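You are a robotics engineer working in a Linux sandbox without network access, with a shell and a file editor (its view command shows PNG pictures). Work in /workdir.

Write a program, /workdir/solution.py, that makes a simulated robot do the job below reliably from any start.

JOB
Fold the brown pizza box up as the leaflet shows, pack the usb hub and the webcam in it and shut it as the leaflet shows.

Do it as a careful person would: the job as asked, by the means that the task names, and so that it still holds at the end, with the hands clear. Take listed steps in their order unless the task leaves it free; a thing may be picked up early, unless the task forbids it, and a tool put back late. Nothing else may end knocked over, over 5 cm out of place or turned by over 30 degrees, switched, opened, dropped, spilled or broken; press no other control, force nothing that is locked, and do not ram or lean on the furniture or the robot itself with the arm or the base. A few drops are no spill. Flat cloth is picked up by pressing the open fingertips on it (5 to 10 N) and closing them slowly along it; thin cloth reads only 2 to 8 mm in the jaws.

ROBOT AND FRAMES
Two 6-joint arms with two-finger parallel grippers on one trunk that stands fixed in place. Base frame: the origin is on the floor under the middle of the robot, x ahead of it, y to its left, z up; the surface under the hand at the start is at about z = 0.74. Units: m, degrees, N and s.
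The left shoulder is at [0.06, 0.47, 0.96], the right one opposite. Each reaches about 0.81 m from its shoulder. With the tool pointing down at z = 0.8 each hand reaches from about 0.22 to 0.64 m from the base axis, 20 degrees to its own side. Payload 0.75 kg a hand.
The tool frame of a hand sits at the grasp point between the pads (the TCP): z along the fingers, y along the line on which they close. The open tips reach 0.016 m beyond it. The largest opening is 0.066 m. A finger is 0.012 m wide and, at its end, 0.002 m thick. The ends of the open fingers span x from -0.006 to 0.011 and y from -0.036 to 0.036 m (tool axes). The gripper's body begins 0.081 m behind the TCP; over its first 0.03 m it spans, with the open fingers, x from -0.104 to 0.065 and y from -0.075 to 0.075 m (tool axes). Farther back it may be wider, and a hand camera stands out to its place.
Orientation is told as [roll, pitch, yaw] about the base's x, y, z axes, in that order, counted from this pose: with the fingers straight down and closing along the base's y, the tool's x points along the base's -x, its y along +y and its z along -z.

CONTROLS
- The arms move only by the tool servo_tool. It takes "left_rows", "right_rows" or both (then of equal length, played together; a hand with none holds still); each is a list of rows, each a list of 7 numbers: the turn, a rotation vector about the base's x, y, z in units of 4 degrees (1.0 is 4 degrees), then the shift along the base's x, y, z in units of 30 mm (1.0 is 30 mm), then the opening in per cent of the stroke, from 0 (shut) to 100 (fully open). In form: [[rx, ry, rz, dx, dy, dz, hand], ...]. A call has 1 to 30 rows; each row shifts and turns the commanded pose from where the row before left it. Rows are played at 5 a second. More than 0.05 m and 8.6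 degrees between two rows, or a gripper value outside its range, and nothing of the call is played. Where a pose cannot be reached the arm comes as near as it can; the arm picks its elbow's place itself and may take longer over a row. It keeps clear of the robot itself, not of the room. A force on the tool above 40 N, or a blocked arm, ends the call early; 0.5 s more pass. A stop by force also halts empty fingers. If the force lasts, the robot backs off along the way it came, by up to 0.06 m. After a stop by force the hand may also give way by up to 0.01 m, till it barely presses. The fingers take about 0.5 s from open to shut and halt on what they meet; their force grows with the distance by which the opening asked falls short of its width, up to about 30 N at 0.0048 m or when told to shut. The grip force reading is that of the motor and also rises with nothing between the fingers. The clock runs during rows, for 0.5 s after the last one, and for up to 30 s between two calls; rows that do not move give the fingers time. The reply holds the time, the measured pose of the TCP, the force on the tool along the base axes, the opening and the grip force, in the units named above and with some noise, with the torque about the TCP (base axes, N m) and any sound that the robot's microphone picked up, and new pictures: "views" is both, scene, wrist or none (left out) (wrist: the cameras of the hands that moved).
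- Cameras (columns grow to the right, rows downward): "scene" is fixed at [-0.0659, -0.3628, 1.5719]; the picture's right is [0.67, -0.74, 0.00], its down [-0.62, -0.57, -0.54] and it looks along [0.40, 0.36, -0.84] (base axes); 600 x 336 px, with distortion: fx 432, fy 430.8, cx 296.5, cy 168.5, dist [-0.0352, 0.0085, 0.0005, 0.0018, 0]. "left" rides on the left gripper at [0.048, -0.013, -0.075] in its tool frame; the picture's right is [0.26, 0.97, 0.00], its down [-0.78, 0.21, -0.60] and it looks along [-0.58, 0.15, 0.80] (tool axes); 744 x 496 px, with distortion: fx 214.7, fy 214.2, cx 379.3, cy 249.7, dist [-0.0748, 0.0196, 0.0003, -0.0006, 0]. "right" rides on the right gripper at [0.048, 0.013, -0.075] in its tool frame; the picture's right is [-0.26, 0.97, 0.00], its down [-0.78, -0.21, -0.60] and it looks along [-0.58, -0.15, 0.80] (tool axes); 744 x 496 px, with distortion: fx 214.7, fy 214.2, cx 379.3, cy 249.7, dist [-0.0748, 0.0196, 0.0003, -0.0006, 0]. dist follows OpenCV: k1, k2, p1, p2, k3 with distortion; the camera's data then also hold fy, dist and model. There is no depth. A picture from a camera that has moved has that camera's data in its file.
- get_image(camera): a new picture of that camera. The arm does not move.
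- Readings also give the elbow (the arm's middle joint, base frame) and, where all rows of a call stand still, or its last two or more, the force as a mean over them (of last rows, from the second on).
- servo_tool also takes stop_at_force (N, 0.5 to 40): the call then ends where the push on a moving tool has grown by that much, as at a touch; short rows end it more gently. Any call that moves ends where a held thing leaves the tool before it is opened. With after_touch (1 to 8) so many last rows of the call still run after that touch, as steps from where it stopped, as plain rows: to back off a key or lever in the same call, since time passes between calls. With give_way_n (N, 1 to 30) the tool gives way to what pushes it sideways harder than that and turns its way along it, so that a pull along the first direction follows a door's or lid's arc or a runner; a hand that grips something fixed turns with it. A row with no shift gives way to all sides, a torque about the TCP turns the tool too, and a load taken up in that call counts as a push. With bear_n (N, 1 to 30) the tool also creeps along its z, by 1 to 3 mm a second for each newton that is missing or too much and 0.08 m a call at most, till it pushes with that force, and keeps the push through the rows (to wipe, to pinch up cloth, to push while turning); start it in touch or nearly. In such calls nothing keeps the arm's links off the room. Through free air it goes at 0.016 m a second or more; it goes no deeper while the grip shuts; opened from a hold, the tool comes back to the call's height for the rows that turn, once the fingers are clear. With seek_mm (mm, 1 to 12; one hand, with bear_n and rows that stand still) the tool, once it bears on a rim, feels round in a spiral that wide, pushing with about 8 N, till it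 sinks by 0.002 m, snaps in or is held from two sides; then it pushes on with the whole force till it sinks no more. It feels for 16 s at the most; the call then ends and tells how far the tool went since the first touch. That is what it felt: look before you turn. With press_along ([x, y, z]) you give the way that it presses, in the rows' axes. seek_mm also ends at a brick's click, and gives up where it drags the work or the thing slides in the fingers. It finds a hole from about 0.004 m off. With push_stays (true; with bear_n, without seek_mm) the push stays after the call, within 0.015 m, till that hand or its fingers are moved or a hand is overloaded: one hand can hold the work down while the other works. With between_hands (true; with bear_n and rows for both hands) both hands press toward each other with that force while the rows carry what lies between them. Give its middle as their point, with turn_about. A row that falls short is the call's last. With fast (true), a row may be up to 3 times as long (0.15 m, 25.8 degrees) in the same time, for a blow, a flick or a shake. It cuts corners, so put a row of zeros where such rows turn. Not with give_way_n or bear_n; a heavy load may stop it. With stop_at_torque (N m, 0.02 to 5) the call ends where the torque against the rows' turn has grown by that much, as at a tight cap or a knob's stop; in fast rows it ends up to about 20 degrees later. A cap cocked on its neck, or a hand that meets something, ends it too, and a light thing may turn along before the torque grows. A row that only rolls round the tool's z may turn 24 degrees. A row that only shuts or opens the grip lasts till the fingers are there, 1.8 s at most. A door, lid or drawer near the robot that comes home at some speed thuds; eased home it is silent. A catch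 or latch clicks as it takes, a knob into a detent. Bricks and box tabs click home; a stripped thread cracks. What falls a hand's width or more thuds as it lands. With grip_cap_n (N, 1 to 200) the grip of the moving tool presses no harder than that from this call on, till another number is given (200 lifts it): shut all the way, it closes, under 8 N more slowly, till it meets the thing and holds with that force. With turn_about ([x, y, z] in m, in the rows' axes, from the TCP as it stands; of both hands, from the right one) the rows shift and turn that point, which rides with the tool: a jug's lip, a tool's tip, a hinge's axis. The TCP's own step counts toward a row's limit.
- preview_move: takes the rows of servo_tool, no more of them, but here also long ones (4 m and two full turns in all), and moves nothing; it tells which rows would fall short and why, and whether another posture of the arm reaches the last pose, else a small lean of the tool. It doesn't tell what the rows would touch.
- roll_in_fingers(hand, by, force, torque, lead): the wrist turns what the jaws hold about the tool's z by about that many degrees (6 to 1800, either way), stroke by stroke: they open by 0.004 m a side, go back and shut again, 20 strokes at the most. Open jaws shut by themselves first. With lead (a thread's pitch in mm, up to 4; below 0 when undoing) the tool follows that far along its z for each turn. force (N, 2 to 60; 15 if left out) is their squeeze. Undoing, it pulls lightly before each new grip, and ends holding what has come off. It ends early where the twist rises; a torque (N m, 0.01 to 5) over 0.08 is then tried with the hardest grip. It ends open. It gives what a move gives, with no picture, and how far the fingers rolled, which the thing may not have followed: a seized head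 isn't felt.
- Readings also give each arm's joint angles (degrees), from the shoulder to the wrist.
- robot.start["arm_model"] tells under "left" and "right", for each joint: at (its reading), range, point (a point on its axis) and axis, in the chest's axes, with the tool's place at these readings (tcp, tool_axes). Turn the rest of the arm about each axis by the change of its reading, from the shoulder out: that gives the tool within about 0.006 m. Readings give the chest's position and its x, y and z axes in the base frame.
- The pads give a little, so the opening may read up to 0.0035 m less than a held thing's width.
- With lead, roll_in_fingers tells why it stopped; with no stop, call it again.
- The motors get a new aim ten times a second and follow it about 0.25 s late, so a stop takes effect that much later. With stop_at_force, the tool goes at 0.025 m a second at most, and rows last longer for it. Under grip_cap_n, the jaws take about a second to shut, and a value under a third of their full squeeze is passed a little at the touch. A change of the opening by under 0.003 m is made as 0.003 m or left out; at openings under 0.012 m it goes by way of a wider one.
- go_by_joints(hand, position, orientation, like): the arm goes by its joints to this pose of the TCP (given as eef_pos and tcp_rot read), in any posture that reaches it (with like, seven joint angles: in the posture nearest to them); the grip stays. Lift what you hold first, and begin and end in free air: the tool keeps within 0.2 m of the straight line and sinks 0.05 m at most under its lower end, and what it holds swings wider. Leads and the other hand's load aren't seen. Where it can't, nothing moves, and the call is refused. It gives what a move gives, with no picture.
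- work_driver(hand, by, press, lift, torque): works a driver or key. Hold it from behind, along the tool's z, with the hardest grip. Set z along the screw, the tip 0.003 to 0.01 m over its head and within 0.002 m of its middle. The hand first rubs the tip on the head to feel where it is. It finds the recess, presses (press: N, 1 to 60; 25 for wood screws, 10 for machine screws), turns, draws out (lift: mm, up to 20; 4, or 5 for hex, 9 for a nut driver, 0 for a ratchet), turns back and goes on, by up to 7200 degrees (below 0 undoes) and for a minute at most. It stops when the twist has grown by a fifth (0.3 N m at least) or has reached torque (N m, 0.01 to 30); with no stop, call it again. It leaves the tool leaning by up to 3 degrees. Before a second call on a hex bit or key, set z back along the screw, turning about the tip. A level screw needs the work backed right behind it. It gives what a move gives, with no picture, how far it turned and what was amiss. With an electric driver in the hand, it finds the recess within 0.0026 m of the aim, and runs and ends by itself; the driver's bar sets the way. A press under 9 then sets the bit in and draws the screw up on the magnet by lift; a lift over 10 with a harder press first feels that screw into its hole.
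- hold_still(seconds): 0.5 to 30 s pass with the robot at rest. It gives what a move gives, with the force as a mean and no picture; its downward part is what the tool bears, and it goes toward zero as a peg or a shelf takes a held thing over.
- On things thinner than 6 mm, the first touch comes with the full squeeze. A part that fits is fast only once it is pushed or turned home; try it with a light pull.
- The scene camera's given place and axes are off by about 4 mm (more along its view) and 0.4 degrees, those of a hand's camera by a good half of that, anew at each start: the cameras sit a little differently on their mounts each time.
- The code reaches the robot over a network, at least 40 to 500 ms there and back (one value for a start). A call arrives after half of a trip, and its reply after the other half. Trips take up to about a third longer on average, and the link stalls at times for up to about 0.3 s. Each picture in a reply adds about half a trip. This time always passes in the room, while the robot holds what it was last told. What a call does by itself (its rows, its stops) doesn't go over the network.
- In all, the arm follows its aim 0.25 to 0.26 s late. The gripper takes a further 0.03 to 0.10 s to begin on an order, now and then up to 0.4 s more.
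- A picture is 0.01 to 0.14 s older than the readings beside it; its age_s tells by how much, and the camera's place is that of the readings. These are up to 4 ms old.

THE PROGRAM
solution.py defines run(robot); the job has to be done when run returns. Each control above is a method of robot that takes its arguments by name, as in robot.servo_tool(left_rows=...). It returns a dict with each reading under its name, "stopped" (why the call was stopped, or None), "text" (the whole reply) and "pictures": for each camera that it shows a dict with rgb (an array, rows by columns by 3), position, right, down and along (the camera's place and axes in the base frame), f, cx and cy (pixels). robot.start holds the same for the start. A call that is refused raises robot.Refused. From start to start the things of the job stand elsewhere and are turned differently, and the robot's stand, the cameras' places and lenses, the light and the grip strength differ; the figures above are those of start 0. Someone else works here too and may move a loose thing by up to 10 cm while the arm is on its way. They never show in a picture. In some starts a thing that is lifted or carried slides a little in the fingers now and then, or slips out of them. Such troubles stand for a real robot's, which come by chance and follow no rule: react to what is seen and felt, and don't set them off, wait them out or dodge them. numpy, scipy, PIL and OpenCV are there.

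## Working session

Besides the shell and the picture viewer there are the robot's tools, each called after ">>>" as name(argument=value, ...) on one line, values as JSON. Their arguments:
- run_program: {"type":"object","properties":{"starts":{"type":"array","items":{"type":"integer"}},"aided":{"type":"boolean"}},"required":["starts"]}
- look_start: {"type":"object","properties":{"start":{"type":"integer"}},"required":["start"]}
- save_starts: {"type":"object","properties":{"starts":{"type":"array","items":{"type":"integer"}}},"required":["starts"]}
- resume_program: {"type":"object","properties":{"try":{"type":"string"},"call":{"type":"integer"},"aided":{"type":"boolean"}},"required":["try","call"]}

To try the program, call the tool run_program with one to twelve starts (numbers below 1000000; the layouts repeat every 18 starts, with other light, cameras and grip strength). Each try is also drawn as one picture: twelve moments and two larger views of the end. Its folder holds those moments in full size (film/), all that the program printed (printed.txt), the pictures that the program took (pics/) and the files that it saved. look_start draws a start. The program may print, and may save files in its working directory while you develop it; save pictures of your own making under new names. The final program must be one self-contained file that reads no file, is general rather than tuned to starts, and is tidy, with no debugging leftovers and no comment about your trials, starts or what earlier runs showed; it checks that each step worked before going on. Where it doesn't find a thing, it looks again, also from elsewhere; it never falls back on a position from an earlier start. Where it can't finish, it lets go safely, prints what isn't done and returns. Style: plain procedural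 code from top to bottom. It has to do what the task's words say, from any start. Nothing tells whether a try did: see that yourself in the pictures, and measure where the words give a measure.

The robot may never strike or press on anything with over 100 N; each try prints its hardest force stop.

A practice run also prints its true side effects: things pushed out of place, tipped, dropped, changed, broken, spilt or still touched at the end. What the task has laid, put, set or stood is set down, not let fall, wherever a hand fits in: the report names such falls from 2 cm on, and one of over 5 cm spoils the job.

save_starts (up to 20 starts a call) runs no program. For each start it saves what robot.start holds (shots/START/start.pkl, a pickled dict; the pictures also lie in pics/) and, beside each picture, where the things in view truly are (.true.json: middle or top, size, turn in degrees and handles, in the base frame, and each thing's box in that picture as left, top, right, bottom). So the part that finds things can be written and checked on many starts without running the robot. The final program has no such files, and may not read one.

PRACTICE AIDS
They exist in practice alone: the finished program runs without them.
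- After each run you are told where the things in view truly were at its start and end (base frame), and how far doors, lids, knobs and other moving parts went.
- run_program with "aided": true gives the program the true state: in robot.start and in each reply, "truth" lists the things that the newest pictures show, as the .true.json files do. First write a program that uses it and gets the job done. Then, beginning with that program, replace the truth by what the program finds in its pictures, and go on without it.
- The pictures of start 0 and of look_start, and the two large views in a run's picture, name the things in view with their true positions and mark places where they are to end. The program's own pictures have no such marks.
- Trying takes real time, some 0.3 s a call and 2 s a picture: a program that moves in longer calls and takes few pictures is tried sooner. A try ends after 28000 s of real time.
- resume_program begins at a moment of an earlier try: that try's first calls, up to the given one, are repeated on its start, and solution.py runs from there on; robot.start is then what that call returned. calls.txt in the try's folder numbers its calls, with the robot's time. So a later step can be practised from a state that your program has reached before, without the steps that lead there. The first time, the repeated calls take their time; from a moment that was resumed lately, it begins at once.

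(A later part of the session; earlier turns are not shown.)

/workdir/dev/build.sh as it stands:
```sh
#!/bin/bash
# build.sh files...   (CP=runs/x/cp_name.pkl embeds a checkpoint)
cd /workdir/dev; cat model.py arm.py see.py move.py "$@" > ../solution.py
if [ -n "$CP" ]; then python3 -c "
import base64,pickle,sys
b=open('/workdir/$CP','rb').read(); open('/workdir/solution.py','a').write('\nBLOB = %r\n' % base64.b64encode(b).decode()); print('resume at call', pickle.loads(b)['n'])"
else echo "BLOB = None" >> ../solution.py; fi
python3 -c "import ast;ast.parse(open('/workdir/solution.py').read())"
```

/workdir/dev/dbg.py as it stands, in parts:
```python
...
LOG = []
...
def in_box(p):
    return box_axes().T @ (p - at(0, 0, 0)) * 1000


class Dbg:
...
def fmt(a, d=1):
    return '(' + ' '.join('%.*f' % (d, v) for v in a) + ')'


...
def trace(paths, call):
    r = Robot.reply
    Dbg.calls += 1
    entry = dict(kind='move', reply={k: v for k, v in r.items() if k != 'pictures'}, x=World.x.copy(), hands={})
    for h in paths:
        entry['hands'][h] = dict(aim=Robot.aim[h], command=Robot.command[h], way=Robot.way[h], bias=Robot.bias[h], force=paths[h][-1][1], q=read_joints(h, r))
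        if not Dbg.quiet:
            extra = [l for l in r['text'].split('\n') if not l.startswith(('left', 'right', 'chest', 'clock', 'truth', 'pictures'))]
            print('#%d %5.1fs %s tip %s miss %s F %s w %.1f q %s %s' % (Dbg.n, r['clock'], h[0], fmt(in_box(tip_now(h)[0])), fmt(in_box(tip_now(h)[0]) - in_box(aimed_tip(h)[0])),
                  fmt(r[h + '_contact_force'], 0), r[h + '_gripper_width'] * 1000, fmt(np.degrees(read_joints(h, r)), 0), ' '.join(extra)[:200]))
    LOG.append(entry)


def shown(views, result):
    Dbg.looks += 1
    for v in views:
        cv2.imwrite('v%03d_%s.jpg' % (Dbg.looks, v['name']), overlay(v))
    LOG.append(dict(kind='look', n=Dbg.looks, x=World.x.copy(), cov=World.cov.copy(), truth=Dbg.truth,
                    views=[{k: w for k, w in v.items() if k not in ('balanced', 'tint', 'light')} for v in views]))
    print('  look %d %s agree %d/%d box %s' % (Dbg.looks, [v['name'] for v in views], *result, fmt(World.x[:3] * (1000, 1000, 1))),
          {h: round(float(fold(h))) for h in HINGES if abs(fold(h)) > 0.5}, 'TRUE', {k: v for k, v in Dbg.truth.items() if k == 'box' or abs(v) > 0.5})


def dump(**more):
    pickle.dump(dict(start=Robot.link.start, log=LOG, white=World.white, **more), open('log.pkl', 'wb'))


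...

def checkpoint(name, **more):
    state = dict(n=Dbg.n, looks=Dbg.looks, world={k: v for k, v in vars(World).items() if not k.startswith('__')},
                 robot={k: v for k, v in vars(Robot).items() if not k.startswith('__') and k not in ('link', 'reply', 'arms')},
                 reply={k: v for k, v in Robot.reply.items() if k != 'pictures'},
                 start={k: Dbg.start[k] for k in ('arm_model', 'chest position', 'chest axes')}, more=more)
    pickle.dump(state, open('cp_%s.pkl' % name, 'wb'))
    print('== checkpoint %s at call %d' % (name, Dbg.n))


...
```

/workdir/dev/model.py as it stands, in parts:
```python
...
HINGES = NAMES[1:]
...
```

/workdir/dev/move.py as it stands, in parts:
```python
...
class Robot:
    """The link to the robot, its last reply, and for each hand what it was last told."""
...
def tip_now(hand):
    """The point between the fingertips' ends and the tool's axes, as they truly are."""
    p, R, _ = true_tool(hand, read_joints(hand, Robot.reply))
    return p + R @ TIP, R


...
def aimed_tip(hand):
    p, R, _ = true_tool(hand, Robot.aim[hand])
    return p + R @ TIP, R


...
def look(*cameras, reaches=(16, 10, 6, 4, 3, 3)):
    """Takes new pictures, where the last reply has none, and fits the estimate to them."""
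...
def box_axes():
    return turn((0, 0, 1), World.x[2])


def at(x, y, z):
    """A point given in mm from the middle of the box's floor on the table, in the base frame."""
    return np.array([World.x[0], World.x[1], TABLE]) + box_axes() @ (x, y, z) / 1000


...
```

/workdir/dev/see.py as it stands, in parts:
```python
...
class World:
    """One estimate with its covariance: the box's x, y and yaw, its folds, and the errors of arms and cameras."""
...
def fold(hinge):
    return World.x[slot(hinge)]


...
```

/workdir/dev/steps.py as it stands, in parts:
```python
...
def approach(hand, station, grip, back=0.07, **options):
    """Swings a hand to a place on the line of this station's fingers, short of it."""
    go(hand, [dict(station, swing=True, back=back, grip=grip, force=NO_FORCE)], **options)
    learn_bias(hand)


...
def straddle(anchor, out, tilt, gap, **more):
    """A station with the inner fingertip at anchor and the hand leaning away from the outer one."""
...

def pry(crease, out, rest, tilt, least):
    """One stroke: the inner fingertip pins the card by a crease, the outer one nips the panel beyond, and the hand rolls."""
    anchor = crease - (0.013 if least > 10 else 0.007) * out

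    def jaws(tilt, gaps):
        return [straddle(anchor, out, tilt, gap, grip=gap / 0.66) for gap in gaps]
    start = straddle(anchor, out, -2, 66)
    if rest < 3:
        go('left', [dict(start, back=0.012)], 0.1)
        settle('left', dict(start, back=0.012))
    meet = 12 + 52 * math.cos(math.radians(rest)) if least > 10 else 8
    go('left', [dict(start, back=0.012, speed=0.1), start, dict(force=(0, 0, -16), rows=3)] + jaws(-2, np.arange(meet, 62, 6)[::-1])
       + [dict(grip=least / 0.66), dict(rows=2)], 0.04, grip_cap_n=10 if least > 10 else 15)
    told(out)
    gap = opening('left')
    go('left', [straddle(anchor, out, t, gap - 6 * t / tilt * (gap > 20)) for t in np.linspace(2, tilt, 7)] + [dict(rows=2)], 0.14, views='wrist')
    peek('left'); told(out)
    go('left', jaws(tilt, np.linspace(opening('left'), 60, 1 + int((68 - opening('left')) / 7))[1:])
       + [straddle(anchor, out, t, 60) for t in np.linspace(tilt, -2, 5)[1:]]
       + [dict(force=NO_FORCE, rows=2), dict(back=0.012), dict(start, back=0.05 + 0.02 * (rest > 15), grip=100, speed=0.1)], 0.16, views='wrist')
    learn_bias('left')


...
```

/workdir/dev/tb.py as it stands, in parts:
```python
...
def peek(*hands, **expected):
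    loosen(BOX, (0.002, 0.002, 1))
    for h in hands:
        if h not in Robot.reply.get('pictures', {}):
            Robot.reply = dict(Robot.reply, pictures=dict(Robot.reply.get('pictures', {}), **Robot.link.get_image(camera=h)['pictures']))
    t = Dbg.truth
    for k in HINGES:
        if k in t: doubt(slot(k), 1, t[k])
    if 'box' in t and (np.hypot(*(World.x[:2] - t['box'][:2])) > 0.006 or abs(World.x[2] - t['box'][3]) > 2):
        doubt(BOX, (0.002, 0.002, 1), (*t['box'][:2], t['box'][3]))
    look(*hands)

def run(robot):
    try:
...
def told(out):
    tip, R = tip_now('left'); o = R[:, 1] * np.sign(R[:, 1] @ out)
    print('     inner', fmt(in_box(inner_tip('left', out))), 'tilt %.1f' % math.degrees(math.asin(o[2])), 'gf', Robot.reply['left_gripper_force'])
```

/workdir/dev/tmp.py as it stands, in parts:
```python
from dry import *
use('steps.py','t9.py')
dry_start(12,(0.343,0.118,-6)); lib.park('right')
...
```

```bash
cd /workdir/dev
python3 - <<'E'
s=open('steps.py').read()
s=s.replace("def pry(crease, out, rest, tilt, least):","def pry(crease, out, rest, tilt, least, hold=0):")
s=s.replace("anchor = crease - (0.013 if least > 10 else 0.007) * out","anchor = crease - (0.012 if least > 10 and rest > 3 else 0.007) * out")
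s=s.replace("meet = 12 + 52 * math.cos(math.radians(rest)) if least > 10 else 8","meet = np.linalg.norm(crease - anchor) * 1000 + 52 * math.cos(math.radians(rest)) if least > 10 else 8")
s=s.replace("grip_cap_n=10 if least > 10 else 15)","grip_cap_n=14)")
s=s.replace("0.14, views='wrist')\n    peek('left'); told(out)","0.18, views='wrist')\n    peek('left'); told(out)\n    if hold:\n        Robot.reply = Robot.link.hold_still(seconds=hold)")
open('steps.py','w').write(s)
s=open('tb.py').read()
s=s.replace("    look(*hands)\n","    look(*hands)\n    checkpoint(str(Dbg.n), quiet=True)\n")
open('tb.py','w').write(s)
s=open('dbg.py').read()
s=s.replace("def checkpoint(name, **more):","def checkpoint(name, quiet=False, **more):").replace("    print('== checkpoint %s at call %d' % (name, Dbg.n))","    if not quiet: print('== checkpoint %s at call %d' % (name, Dbg.n))")
a=s.index("    print('  look %d"); b=s.index("def dump")
s=s[:a]+'''    t = Dbg.truth
    print('  look %d %s %d/%d' % (Dbg.looks, ''.join(v['name'][0] for v in views), *result), 'box', fmt(World.x[:3] * (1000, 1000, 1), 0),
          'T', fmt(np.array(t['box']) * (1000, 1000, 1000, 1, 1), 0) if 'box' in t and (np.hypot(*(World.x[:2] - t['box'][:2])) > 0.005 or t['box'][4] > 1) else '',
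          ' '.join('%s %.0f%s' % (h, t.get(h, fold(h)), '' if abs(t.get(h, 999) - fold(h)) < 3 else '?' if h not in t else '(est %.0f)' % fold(h)) for h in HINGES if abs(fold(h)) > 1.5 or abs(t.get(h, 0)) > 1.5))


'''+s[b:]
a=s.index("            print('#%d"); b=s.index("    LOG.append(entry)")
s=s[:a]+'''            print('#%d %.0fs %s %s miss %s w %.0f %s' % (Dbg.n, r['clock'], h[0], fmt(in_box(tip_now(h)[0]), 0), fmt(in_box(tip_now(h)[0]) - in_box(aimed_tip(h)[0]), 0),
                  r[h + '_gripper_width'] * 1000, ' '.join(l for l in extra if not l.startswith('stops so far'))[:200]))
'''+s[b:]
open('dbg.py','w').write(s)
E
cat > t9.py <<'E'

def rest(robot):
    s = 1; hinge = 'side+'
    approach('left', straddle(at(s * 69, 25, 3), box_axes() @ (s, 0, 0), -2, 66), 100, views='wrist')
    peek('left')
    holds = [0, 10, 30, 30]
    for _ in range(8):
        rest = fold(hinge)
        if not holds: break
        stroke = (42, 46) if rest < 3 else (46, 30) if rest < 40 else (44, 1, holds.pop(0))
        pry(at(s * 81.5, 25, 3), box_axes() @ (s, 0, 0), rest, *stroke)
        peek('left', **{hinge: min(rest + 28, 84)})
    Robot.reply = Robot.link.hold_still(seconds=30); peek('left')
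E
cd ..; CP=runs/014_start12/cp_a.pkl dev/build.sh dbg.py tb.py steps.py t9.py
```

```text
resume at call 7
```

>>> resume_program(try="014_start12", call=7, aided=true)

```text
start 12: the program ran to its end; ended at 175 s after 36 calls; force stops 0; side effects: none; picture: runs/019_start12/film.png
truly, at the start (base frame, m): brown pizza box middle [0.358, 0.087, 0.741], turned -5.0 degrees; usb hub middle [0.35, -0.286, 0.748], turned -26.0 degrees; brown pizza box inside top [0.358, 0.088, 0.743], turned -5.0 degrees; webcam middle [0.286, -0.18, 0.749], turned -42.0 degrees; brown pizza box front wall middle [0.349, -0.02, 0.741], turned to -0.0 degrees (shut 90.0, open 0.0); brown pizza box left side middle [0.251, 0.096, 0.741], turned to -0.0 degrees (shut 90.0, open 0.0); brown pizza box wall top middle [0.346, -0.049, 0.741], turned to -0.0 degrees (shut 90.0, open 0.0); brown pizza box right side middle [0.465, 0.077, 0.741], turned to -0.0 degrees (shut 90.0, open 0.0); brown pizza box left front ear middle [0.242, -0.011, 0.741], turned to -0.0 degrees (shut 90.0, open 0.0); brown pizza box inner wall middle [0.344, -0.077, 0.741], turned to -0.0 degrees (shut 90.0, open 0.0); brown pizza box back wall middle [0.368, 0.194, 0.741], turned to -0.0 degrees (shut 90.0, open 0.0); brown pizza box right front ear middle [0.455, -0.03, 0.741], turned to -0.0 degrees (shut 90.0, open 0.0); brown pizza box left back ear middle [0.261, 0.202, 0.741], turned to 0.0 degrees (shut 90.0, open 0.0); brown pizza box right back ear middle [0.474, 0.184, 0.741], turned to 0.0 degrees (shut 90.0, open 0.0); hard disk middle [0.405, -0.398, 0.789], turned -90.0 degrees; leaflet middle [0.625, 0.015, 0.873], turned -89.0 degrees
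truly, at the end (base frame, m): brown pizza box middle [0.256, 0.129, 0.742], turned 4.0 degrees; usb hub middle [0.35, -0.286, 0.748], turned -26.0 degrees; brown pizza box inside top [0.256, 0.131, 0.743], turned 4.0 degrees; webcam middle [0.286, -0.18, 0.749], turned -42.0 degrees; brown pizza box right side middle [0.361, 0.136, 0.749], turned to 17.8 degrees (shut 90.0, open 0.0); brown pizza box right back ear middle [0.354, 0.243, 0.749], turned to 0.2 degrees (shut 90.0, open 0.0); brown pizza box right front ear middle [0.368, 0.029, 0.749], turned to 0.1 degrees (shut 90.0, open 0.0); brown pizza box back wall middle [0.249, 0.236, 0.742], turned to -0.0 degrees (shut 90.0, open 0.0); brown pizza box front wall middle [0.263, 0.022, 0.742], turned to 0.4 degrees (shut 90.0, open 0.0); brown pizza box wall top middle [0.265, -0.007, 0.742], turned to -0.1 degrees (shut 90.0, open 0.0); brown pizza box right lid wing middle [0.338, 0.347, 0.742], turned to 0.1 degrees (shut 90.0, open 0.0); brown pizza box inner wall middle [0.266, -0.035, 0.742], turned to -0.1 degrees (shut 90.0, open 0.0); brown pizza box lid middle [0.242, 0.338, 0.741], turned to 0.0 degrees (shut 90.0, open 0.0); brown pizza box left side middle [0.149, 0.122, 0.742], turned to 0.4 degrees (shut 90.0, open 0.0); hard disk middle [0.405, -0.398, 0.789], turned -90.0 degrees; memory module middle [0.288, -0.398, 0.769], turned -90.0 degrees
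truly, parts that move: brown pizza box front wall turns from 90 (shut) to 0 (open) degrees: -0 at the start, -0 to 0.6 on the way, 0.4 at the end; brown pizza box left side turns from 90 (shut) to 0 (open) degrees: -0 at the start, -0 to 0.4 on the way, 0.4 at the end; brown pizza box wall top turns from 90 (shut) to 0 (open) degrees: -0 at the start, -0.1 to -0 on the way, -0.1 at the end; brown pizza box right side turns from 90 (shut) to 0 (open) degrees: -0 at the start, -0 to 45.6 on the way, 17.8 at the end; brown pizza box left front ear turns from 90 (shut) to 0 (open) degrees: -0 at the start, -0 to 0.4 on the way, 0.3 at the end; brown pizza box inner wall turns from 90 (shut) to 0 (open) degrees: -0 at the start, -0.1 to -0 on the way, -0.1 at the end; brown pizza box back wall turns from 90 (shut) to 0 (open) degrees: -0 at the start, -0 to 0.2 on the way, -0 at the end; brown pizza box right front ear turns from 90 (shut) to 0 (open) degrees: -0 at the start, -0 to 0.5 on the way, 0.1 at the end
ox (336 120 -5) T  
#15 40s l (109 24 21) miss (1 -1 7) w 66 
#16 40s l (106 25 11) miss (-2 -0 -3) w 66 
#17 41s l (108 25 14) miss (0 -0 0) w 66 
#18 49s l (103 26 2) miss (-1 1 -0) w 54 
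     inner (75.9 25.5 2.8) tilt -1.9 gf 11.6
#19 51s l (90 25 19) miss (-2 0 -0) w 46 
  look 10 l 91/277 box (332 120 -4) T  side+ 2
     inner (76.8 26.0 4.6) tilt 39.7 gf 0.1
#20 55s l (112 25 46) miss (-1 0 -6) w 66 
  look 11 l 106/399 box (329 121 -4) T  side+ 2
#21 56s l (110 25 18) miss (2 -0 4) w 66 
#22 57s l (107 26 14) miss (-1 1 1) w 66 
#23 58s l (109 25 14) miss (1 -0 0) w 66 
#24 65s l (102 24 2) miss (-2 -1 0) w 56 
     inner (74.2 24.4 2.9) tilt -1.9 gf 12.1
#25 68s l (88 26 18) miss (-5 1 -1) w 45 
  look 12 l 90/278 box (320 123 -3) T  side+ 5
     inner (79.8 24.3 4.0) tilt 39.3 gf 0.1
#26 72s l (119 23 50) miss (0 1 -2) w 66 
  look 13 l 103/396 box (320 123 -2) T  side+ 5
#27 79s l (98 24 2) miss (-4 -1 -0) w 62 
     inner (67.3 23.5 2.9) tilt -2.2 gf 11.5
#28 82s l (77 25 15) miss (-12 0 -9) w 31 
  look 14 l 81/277 box (312 125 -2) T  side+ 6
     inner (73.8 22.8 4.1) tilt 42.6 gf 0.1
#29 86s l (112 20 52) miss (-1 -2 -0) w 66 
  look 15 l 104/398 box (311 125 -1) T  side+ 6
#30 94s l (99 27 2) miss (-3 2 -0) w 61 
     inner (69.2 26.7 2.8) tilt -2.3 gf 12.8
#31 96s l (78 27 14) miss (-10 2 -8) w 29 
  look 16 l 81/278 box (301 125 -0) T  side+ 9
     inner (77.2 26.4 4.2) tilt 42.3 gf 0.1
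#32 101s l (115 22 53) miss (1 -1 1) w 66 
  look 17 l 98/397 box (299 125 0) T  side+ 9
#33 108s l (99 27 1) miss (-4 2 -0) w 61 
     inner (68.2 26.9 2.7) tilt -2.2 gf 12.1
#34 111s l (77 29 14) miss (-11 4 -9) w 29 
  look 18 l 81/276 box (287 127 1) T  side+ 10
     inner (77.7 26.4 4.2) tilt 42.3 gf 0.1
#35 115s l (115 24 51) miss (-0 3 -1) w 66 
  look 19 l 99/400 box (285 127 1) T  side+ 10
#36 123s l (99 25 2) miss (-4 -0 -0) w 61 
     inner (67.9 24.6 2.8) tilt -2.3 gf 12.4
#37 126s l (78 28 14) miss (-10 3 -9) w 29 
  look 20 l 78/270 box (272 129 2) T  side+ 10
     inner (80.6 25.5 4.0) tilt 42.7 gf 0.1
#38 130s l (118 20 53) miss (1 -1 2) w 66 
  look 21 l 99/393 box (269 129 2) T  side+ 8
#39 138s l (99 27 2) miss (-3 2 -0) w 61 
     inner (69.0 27.1 2.8) tilt -2.4 gf 12.2
#40 140s l (84 30 21) miss (-4 5 -2) w 47 
  look 22 l 89/263 box (256 129 4) T  side+ 46
     inner (81.1 27.1 4.8) tilt 42.8 gf 11.4
#41 144s l (118 21 53) miss (0 0 1) w 66 
  look 23 l 90/398 box (256 129 4) T  side+ 18
  look 24 l 88/394 box (256 129 4) T  side+ 18
```

```bash
cd /workdir; grep -v '^#' runs/019*/printed.txt | head -24
```

```text
  look 7 l 124/417 box (344 118 -6) T  
     inner (73.6 26.1 2.8) tilt -1.7 gf 11.6
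  look 8 l 89/283 box (336 120 -5) T  
     inner (77.1 26.6 4.2) tilt 38.9 gf 0.2
  look 9 l 105/401 box (336 120 -5) T  
     inner (75.9 25.5 2.8) tilt -1.9 gf 11.6
  look 10 l 91/277 box (332 120 -4) T  side+ 2
     inner (76.8 26.0 4.6) tilt 39.7 gf 0.1
  look 11 l 106/399 box (329 121 -4) T  side+ 2
     inner (74.2 24.4 2.9) tilt -1.9 gf 12.1
  look 12 l 90/278 box (320 123 -3) T  side+ 5
     inner (79.8 24.3 4.0) tilt 39.3 gf 0.1
  look 13 l 103/396 box (320 123 -2) T  side+ 5
     inner (67.3 23.5 2.9) tilt -2.2 gf 11.5
  look 14 l 81/277 box (312 125 -2) T  side+ 6
     inner (73.8 22.8 4.1) tilt 42.6 gf 0.1
  look 15 l 104/398 box (311 125 -1) T  side+ 6
     inner (69.2 26.7 2.8) tilt -2.3 gf 12.8
  look 16 l 81/278 box (301 125 -0) T  side+ 9
     inner (77.2 26.4 4.2) tilt 42.3 gf 0.1
  look 17 l 98/397 box (299 125 0) T  side+ 9
     inner (68.2 26.9 2.7) tilt -2.2 gf 12.1
  look 18 l 81/276 box (287 127 1) T  side+ 10
     inner (77.7 26.4 4.2) tilt 42.3 gf 0.1
```

```bash
cd /workdir && ls dev dev/old runs && wc -l dev/*.py
```

```text
dev:
arm.py
brief.sh
build.sh
crop.py
dbg.py
dry.py
fing.py
hand_view.py
lay.py
lib.py
model.py
move.py
old
see.py
steps.py
stiff.py
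t5.py
t6.py
t8.py
t9.py
tb.py
tile.py
tmp.py
vis.py

dev/old:
an2.py
an3.py
an4.py
an5.py
an6.py
an7.py
an8.py
an9.py
base0.py
fit0.py
t1.py
t2.py
t3.py
t4.py
t7.py
test_flat.py

runs:
002_start1
003_start16
004_start12
005_start12
006_start9
007_start12
008_start12
009_start12
010_start12
011_start12
012_start12
013_start12
014_start12
015_start12
016_start12
017_start12
018_start12
019_start12
   60 dev/arm.py
   10 dev/crop.py
  109 dev/dbg.py
   74 dev/dry.py
   53 dev/fing.py
   21 dev/hand_view.py
   19 dev/lay.py
   19 dev/lib.py
  128 dev/model.py
  207 dev/move.py
  279 dev/see.py
  112 dev/steps.py
   12 dev/stiff.py
   31 dev/t5.py
   21 dev/t6.py
   23 dev/t8.py
   13 dev/t9.py
   41 dev/tb.py
   13 dev/tile.py
    4 dev/tmp.py
   22 dev/vis.py
 1271 total
```

```bash
cd /workdir/dev && cat model.py arm.py move.py
```

```text
import math
import numpy as np
import cv2
from scipy.spatial.transform import Rotation as Rot

TABLE = 0.74
CARD = 0.003


def mirrored(half):
    return half + [(-x, y) for x, y in half[::-1]]


def make_panels():
    """Panel: parent, a point of its crease, the crease's axis and its outline, in mm on the flat blank."""
    panels = {'base': (None, (0, 0), (1, 0), mirrored([(81.5, -81.5), (81.5, 81.5)]))}
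    panels['front'] = ('base', (0, -81.5), (-1, 0), mirrored([(82, -133.5), (82, -81.5)]))
    panels['top'] = ('front', (0, -132.6), (-1, 0), mirrored([(78.5, -139.3), (78.5, -133.5)]))
    panels['inner'] = ('top', (0, -139.3), (-1, 0),
                       mirrored([(27, -188), (28.5, -191), (60, -191), (61.5, -188), (75, -188), (78.5, -139.3)]))
    panels['back'] = ('base', (0, 81.5), (1, 0), mirrored([(82, 81.5), (82, 133.5)]))
    panels['lid'] = ('back', (0, 132.6), (1, 0), mirrored([(77.3, 133.5), (77.3, 286.2)]))
    panels['flap'] = ('lid', (0, 286.2), (1, 0), mirrored([(72, 286.2), (60.5, 328.5)]))
    for tag, s in (('+', 1), ('-', -1)):
        def flip(points):
            return [(s * x, y) for x, y in points][::s]
        panels['side' + tag] = ('base', (81.5 * s, 0), (0, -s), flip([(81.5, -78.3), (132.5, -78.3), (132.5, 78.3), (81.5, 78.3)]))
        panels['fear' + tag] = ('side' + tag, (0, -78.1), (-1, 0),
                                flip([(84.7, -138.3), (120, -138.3), (130.5, -119), (130.5, -78.3), (84.7, -78.3)]))
        panels['bear' + tag] = ('side' + tag, (0, 78.1), (1, 0),
                                flip([(84.7, 78.3), (130.5, 78.3), (130.5, 117.5), (120.5, 136.5), (84.7, 136.5)]))
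        panels['wing' + tag] = ('lid', (77 * s, 0), (0, -s),
                                flip([(77.3, 139.3), (80, 139.5), (94, 146), (107.5, 161), (120, 187), (120, 263.5), (77.3, 280)]))
    return panels


PANELS = make_panels()
NAMES = list(PANELS)
HINGES = NAMES[1:]
SLOTS = [[(x0, -77.6), (x0, -73), (x1, -73), (x1, -77.6)] for x0, x1 in ((26.3, 62.7), (-62.7, -26.3))]


def flat_labels():
    """A map of the flat blank in half millimetres that holds each panel's index, else -1."""
    labels = np.full((1100, 600), -1, np.int32)
    shapes = [(i, PANELS[n][3]) for i, n in enumerate(NAMES)] + [(-1, s) for s in SLOTS]
    for i, outline in shapes:
        cv2.fillPoly(labels, [np.round((np.array(outline) + (150, 200)) * 2).astype(np.int32)], i)
    return labels


LABELS = flat_labels()


def label_at(xy):
    col = np.clip(np.round(xy[..., 0] * 2000 + 300), 0, 599).astype(int)
    row = np.clip(np.round(xy[..., 1] * 2000 + 400), 0, 1099).astype(int)
    return LABELS[row, col]


def edge_samples(step=5.0):
    """Points along all outlines: panel, place, direction, and the panel across the crease (or -1)."""
    rows = []
    shapes = [(i, PANELS[n][3]) for i, n in enumerate(NAMES)] + [(0, s if s[0][0] < s[2][0] else s[::-1]) for s in SLOTS]
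    for i, outline in shapes:
        for a, b in zip(np.array(outline, float), np.roll(np.array(outline, float), -1, 0)):
            length = np.linalg.norm(b - a)
            if length < 8:
                continue
            n = max(1, int((length - 4) / step))
            for t in 2 + (np.arange(n) + 0.5) / n * (length - 4):
                rows.append([i, *(a + (b - a) * t / length) / 1000, *(b - a) / length])
    rows = np.array(rows)
    panel, place, along = rows[:, 0].astype(int), rows[:, 1:3], rows[:, 3:5]
    across = label_at(place + 0.001 * np.c_[along[:, 1], -along[:, 0]])
    joined = [k >= 0 and (PANELS[NAMES[k]][0] == NAMES[i] or PANELS[NAMES[i]][0] == NAMES[k]) for i, k in zip(panel, across)]
    return panel, place, along, np.where(joined, across, -1)


E_PANEL, E_PLACE, E_ALONG, E_ACROSS = edge_samples()


def turn(axis, degrees):
    axis = np.asarray(axis, float)
    return Rot.from_rotvec(axis / np.linalg.norm(axis) * math.radians(degrees)).as_matrix()


def panel_frames(box, angles):
    """For each panel the turn and shift that take its flat mid-plane to its place in the base frame."""
    frames = {'base': (turn((0, 0, 1), box[2]), np.array([box[0], box[1], TABLE + CARD / 2]))}
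    for name in HINGES:
        parent, point, axis, _ = PANELS[name]
        R, p = frames[parent]
        fold = turn((*axis, 0), angles[name])
        point = np.array([*point, 0]) / 1000
        frames[name] = (R @ fold, p + R @ (point - fold @ point))
    return np.array([frames[n][0] for n in NAMES]), np.array([frames[n][1] for n in NAMES])


def cast(frames, origin, rays):
    """The first panel that each ray meets, and after how many ray lengths."""
    Rs, ps = frames
    o = np.einsum('kji,kj->ki', Rs, origin - ps)
    d = np.einsum('kji,nj->kni', Rs, rays)
    t = -o[:, 2:3] / np.where(np.abs(d[..., 2]) < 1e-9, 1e-9, d[..., 2])
    hit = (label_at(o[:, None, :2] + t[..., None] * d[..., :2]) == np.arange(len(Rs))[:, None]) & (t > 0)
    t = np.where(hit, t, np.inf)
    return np.where(hit.any(0), t.argmin(0), -1), t.min(0)


def project(cam, points):
    d = np.asarray(points, float) - cam['position']
    z = d @ cam['along']
    x, y = d @ cam['right'] / np.maximum(z, 1e-4), d @ cam['down'] / np.maximum(z, 1e-4)
    k1, k2, p1, p2, k3 = cam['dist']
    r2 = np.minimum(x * x + y * y, 9)
    s = 1 + r2 * (k1 + r2 * (k2 + r2 * k3))
    u = x * s + 2 * p1 * x * y + p2 * (r2 + 2 * x * x)
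    v = y * s + 2 * p2 * x * y + p1 * (r2 + 2 * y * y)
    uv = np.stack([cam['f'] * u + cam['cx'], cam['fy'] * v + cam['cy']], -1)
    return np.where(((z < 0.005) | (r2 >= 9))[..., None], -1e4, uv)


def rays_of(cam, uv):
    K = np.array([[cam['f'], 0, cam['cx']], [0, cam['fy'], cam['cy']], [0, 0, 1.0]])
    xy = cv2.undistortPointsIter(np.asarray(uv, float).reshape(-1, 1, 2), K, np.asarray(cam['dist'], float), None, None,
                                 (cv2.TERM_CRITERIA_COUNT, 12, 0)).reshape(-1, 2)
    return xy[:, :1] * cam['right'] + xy[:, 1:] * cam['down'] + cam['along']

DOWN = np.diag([-1.0, 1.0, -1.0])
JOINTS = [0, 1, 3, 4, 5, 6]


def from_angles(roll, pitch, yaw):
    return Rot.from_euler('xyz', [roll, pitch, yaw], degrees=True).as_matrix() @ DOWN


def rotvec(R):
    return Rot.from_matrix(R).as_rotvec()


def from_rotvec(v):
    return Rot.from_rotvec(v).as_matrix()


def spin(axis, radians):
    x, y, z = axis
    K = np.array([[0, -z, y], [z, 0, -x], [-y, x, 0]])
    return np.eye(3) + math.sin(radians) * K + (1 - math.cos(radians)) * K @ K


class Arm:
    """The chain of one arm in the base frame; joint angles are in radians."""

    def __init__(self, start, hand):
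        model, chest = start['arm_model'][hand], np.array(start['chest position'])
        axes = np.array(start['chest axes'], float)
        self.zero = np.radians(model['at'])[JOINTS]
        self.limits = np.radians(model['range'])[JOINTS]
        self.points = np.array(model['point'])[JOINTS] @ axes + chest
        self.axes = np.array(model['axis'])[JOINTS] @ axes
        self.axes /= np.linalg.norm(self.axes, axis=1)[:, None]
        self.tcp = np.array(model['tcp']) @ axes + chest
        self.tool = Rot.from_matrix((np.array(model['tool_axes']) @ axes).T).as_matrix()

    def forward(self, q):
        """The TCP, the tool's axes, the Jacobian and the joints' places."""
        R, p, axes, points = np.eye(3), np.zeros(3), [], []
        for axis, point, angle in zip(self.axes, self.points, q - self.zero):
            axes.append(R @ axis)
            points.append(p + R @ point)
            R = R @ spin(axis, angle)
            p = points[-1] - R @ point
        tcp = p + R @ self.tcp
        axes, points = np.array(axes), np.array(points)
        return tcp, R @ self.tool, np.r_[np.cross(axes, tcp - points).T, axes.T], points

    def solve(self, p, R, q):
        """Joint angles near q for this pose, and how far (m) they miss it."""
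        for _ in range(40):
            at, axes, J, _ = self.forward(q)
            miss = np.r_[p - at, 0.2 * rotvec(R @ axes.T)]
            if np.linalg.norm(miss) < 5e-5:
                break
            J = J * np.array([1, 1, 1, 0.2, 0.2, 0.2])[:, None]
            step = np.linalg.solve(J.T @ J + 1e-5 * np.eye(6), J.T @ miss)
            q = np.clip(q + step * min(1, 0.4 / np.abs(step).max()), self.limits[:, 0], self.limits[:, 1])
        return q, np.linalg.norm(miss)


FRICTION = np.radians([0.15, 0.75, 0.34, 0.18, 0.25, 0.2])
STIFFNESS = np.array([50.0, 230.0, 200.0, 40.0, 150.0, 30.0])
TIP = np.array([0.004, 0.0, 0.016])
STROKE = 0.066


class Trouble(Exception):
    """A step could not be done."""


class Robot:
    """The link to the robot, its last reply, and for each hand what it was last told."""
    link, reply = None, None
    arms, command, aim, way, bias, grip, force = {}, {}, {}, {}, {}, {}, {}


def read_pose(hand, reply):
    return np.array(reply[hand + '_eef_pos'], float), from_angles(*reply[hand + '_tcp_rot'])


def read_joints(hand, reply):
    return Robot.arms[hand].solve(*read_pose(hand, reply), np.radians(reply[hand + '_joint angles'])[JOINTS])[0]


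def connect(robot):
    Robot.link, Robot.reply = robot, robot.start
    for hand in HANDS:
        Robot.arms[hand] = Arm(robot.start, hand)
        Robot.grip[hand] = min(100.0, 100 * robot.start[hand + '_gripper_width'] / STROKE)
        Robot.bias[hand] = np.zeros(6)
        resync(hand)


def resync(hand):
    Robot.command[hand] = read_pose(hand, Robot.reply)
    Robot.aim[hand] = read_joints(hand, Robot.reply)
    Robot.way[hand], Robot.force[hand] = np.zeros(6), np.zeros(3)


def tip_now(hand):
    """The point between the fingertips' ends and the tool's axes, as they truly are."""
    p, R, _ = true_tool(hand, read_joints(hand, Robot.reply))
    return p + R @ TIP, R


def joints_for(hand, tip, R, q):
    """Joint readings near q that truly put the fingertips at this pose, and how far (m) they miss it."""
    arm, e = Robot.arms[hand], World.x[ERRORS[hand]]
    stand = from_rotvec(e[6:9])
    p = arm.points[1] + stand.T @ (tip - R @ TIP - arm.points[1] - e[9:12] - e[21:24])
    q, miss = arm.solve(p, stand.T @ from_rotvec(-e[18:21]) @ R, q + e[:6])
    return q - e[:6], miss


def aimed_tip(hand):
    p, R, _ = true_tool(hand, Robot.aim[hand])
    return p + R @ TIP, R


def rows_along(hand, path):
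    """Rows for a list of (joints, force on the work, opening); each joint is led by its friction and its load."""
    arm, rows = Robot.arms[hand], []
    for q, force, grip in path:
        step = q - Robot.aim[hand]
        Robot.way[hand] = np.clip(Robot.way[hand] + step / np.radians(0.15), -1, 1)
        load = arm.forward(q)[2][:3].T @ force / STIFFNESS
        p, R, _, _ = arm.forward(q + Robot.way[hand] * FRICTION - Robot.bias[hand] + load)
        shift, swing = p - Robot.command[hand][0], np.degrees(rotvec(R @ Robot.command[hand][1].T))
        parts = int(max(np.linalg.norm(shift) / 0.048, np.linalg.norm(swing) / 8.4)) + 1
        rows += [[*(swing / 4 / parts), *(shift / 0.03 / parts), grip]] * parts
        Robot.command[hand], Robot.aim[hand], Robot.force[hand], Robot.grip[hand] = (p, R), q, force, grip
    return rows


def play(paths, views=None, **options):
    """Plays paths of one hand or both together."""
    rows = {hand: rows_along(hand, path) for hand, path in paths.items()}
    count = max(len(r) for r in rows.values())
    for hand in rows:
        rows[hand] += [[0.0] * 6 + [Robot.grip[hand]]] * (count - len(rows[hand]))
    for first in range(0, count, 30):
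        call = {hand + '_rows': [[float(v) for v in row] for row in r[first:first + 30]] for hand, r in rows.items()}
        if views and first + 30 >= count:
            call['views'] = views
        Robot.reply = Robot.link.servo_tool(**call, **options)
        trace(paths, call)
        if Robot.reply['stopped'] or 'out of reach' in Robot.reply['text']:
            for hand in rows:
                resync(hand)
            raise Trouble('a move was cut short: %s' % (Robot.reply['stopped'] or 'out of reach'))


def line(hand, stations, speed=0.06):
    """A path through stations: dicts with any of tip, axes, force, grip, rows and speed.

    Its stretches are straight; those to a station with 'swing' are straight in the joints."""
    q, force, grip = Robot.aim[hand], Robot.force[hand], Robot.grip[hand]
    p, R, _ = true_tool(hand, q)
    tip, path = p + R @ TIP, []
    for station in stations:
        to_R = station.get('axes', R)
        to_tip = np.array(station.get('tip', tip), float) - station.get('back', 0) * to_R[:, 2] + station.get('shift', 0)
        to_force, grip = np.array(station.get('force', force), float), station.get('grip', grip)
        swing = rotvec(to_R @ R.T)
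        if station.get('swing'):
            goal = posture_for(hand, to_tip, to_R)
            if goal is None:
                raise Trouble('the %s hand cannot reach %s' % (hand, np.round(to_tip, 3)))
            count = math.ceil(max(np.linalg.norm(to_tip - tip) / 0.03, np.linalg.norm(swing) / 0.11, np.abs(goal - q).max() / 0.13, 1))
            path += [(q + (goal - q) * k / count, to_force, grip) for k in range(1, count + 1)]
            q = goal
        else:
            length = max(np.linalg.norm(to_tip - tip), 0.2 * np.linalg.norm(swing))
            count = max(station.get('rows', 1), math.ceil(length / station.get('speed', speed) * 5))
            for t in np.arange(1, count + 1) / count:
                q, miss = joints_for(hand, tip + t * (to_tip - tip), from_rotvec(t * swing) @ R, q)
                if miss > 0.002 or q[4] < math.radians(8):
                    raise Trouble('the %s hand cannot reach %s' % (hand, np.round(to_tip, 3)))
                path.append((q, force + t * (to_force - force), grip))
        tip, R, force = to_tip, to_R, to_force
    return path


def go(hand, stations, speed=0.06, **options):
    play({hand: line(hand, stations, speed)}, **options)


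def posture_for(hand, tip, R):
    """Joint readings for a pose with the elbow up and the wrist bent the usual way, or None."""
    arm = Robot.arms[hand]
    wrist = tip - 0.216 * R[:, 2] - arm.points[1]
    q = np.array([math.atan2(wrist[1], wrist[0]) * arm.axes[0, 2], 0.4, 1.7, 0.0, 0.0, 0.0])
    for _ in range(8):
        _, _, J, points = arm.forward(q)
        levers = np.cross(J[3:, :3].T, points[4] - points[:3]).T
        q[:3] += np.clip(np.linalg.lstsq(levers, wrist + arm.points[1] - points[4], rcond=None)[0], -0.4, 0.4)
    _, straight, J, _ = arm.forward(q)
    local = straight.T @ R
    sense = np.sign(J[3:, 3:].T @ straight).T
    roll, bend, twist = Rot.from_matrix(local).as_euler('ZYZ')
    q[3:] = roll * sense[2, 0], bend * sense[1, 1], twist * sense[2, 2]
    q, miss = joints_for(hand, tip, R, np.clip(q, arm.limits[:, 0], arm.limits[:, 1]))
    return q if miss < 0.001 and q[4] > math.radians(12) else None


def learn_bias(hand):
    """After a free move, takes what the joints lack of their aim into the next commands."""
    Robot.bias[hand] = Robot.bias[hand] + (read_joints(hand, Robot.reply) - Robot.aim[hand])
    Robot.aim[hand] = read_joints(hand, Robot.reply)


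def settle(hand, station, within=0.0015, tries=2):
    """Corrects a hand in free air till its fingertips are at this station."""
    for _ in range(tries):
        learn_bias(hand)
        if np.linalg.norm(tip_now(hand)[0] - station['tip'] + station.get('back', 0) * station['axes'][:, 2]) < within:
            return
        go(hand, [station])
    learn_bias(hand)


def look(*cameras, reaches=(16, 10, 6, 4, 3, 3)):
    """Takes new pictures, where the last reply has none, and fits the estimate to them."""
    views = []
    for name in cameras:
        if name not in Robot.reply.get('pictures', {}):
            Robot.reply = dict(Robot.reply, pictures=dict(Robot.reply.get('pictures', {}), **Robot.link.get_image(camera=name)['pictures']))
        if name in HANDS:
            rest = slice(ERRORS[name].start + 18, ERRORS[name].stop)
            doubt(rest, HAND_SPREAD[18:], 0)
        views.append(prepare(name, Robot.reply))
    result = fit(views, reaches)
    shown(views, result)
    return views


def axes_of(pointing, camera_side):
    """Tool axes with the fingers along pointing and the hand's camera toward camera_side."""
    z = np.asarray(pointing, float) / np.linalg.norm(pointing)
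    y = np.cross(z, camera_side)
    y /= np.linalg.norm(y)
    return np.array([np.cross(y, z), y, z]).T


def box_axes():
    return turn((0, 0, 1), World.x[2])


def at(x, y, z):
    """A point given in mm from the middle of the box's floor on the table, in the base frame."""
    return np.array([World.x[0], World.x[1], TABLE]) + box_axes() @ (x, y, z) / 1000


def pose(x, y, z, lean=(0, 0), mount=(0, -1), finger=None, gap=66, **more):
    """A station in the box's frame: mm, degrees of lean toward X and Y, and the side of the hand's mount.

    With finger, the place is that of the fingertip on that side, at an opening of gap mm."""
    B = box_axes()
    R = axes_of(-B @ (*np.tan(np.radians(lean)), 1), -B @ (*mount, 0))
    tip = at(x, y, z)
    if finger is not None:
        tip = tip - np.sign(R[:, 1] @ B @ (*finger, 0)) * R[:, 1] * gap / 2000
    if 'force' in more:
        more['force'] = B @ more['force']
    return dict(tip=tip, axes=R, **more)
```

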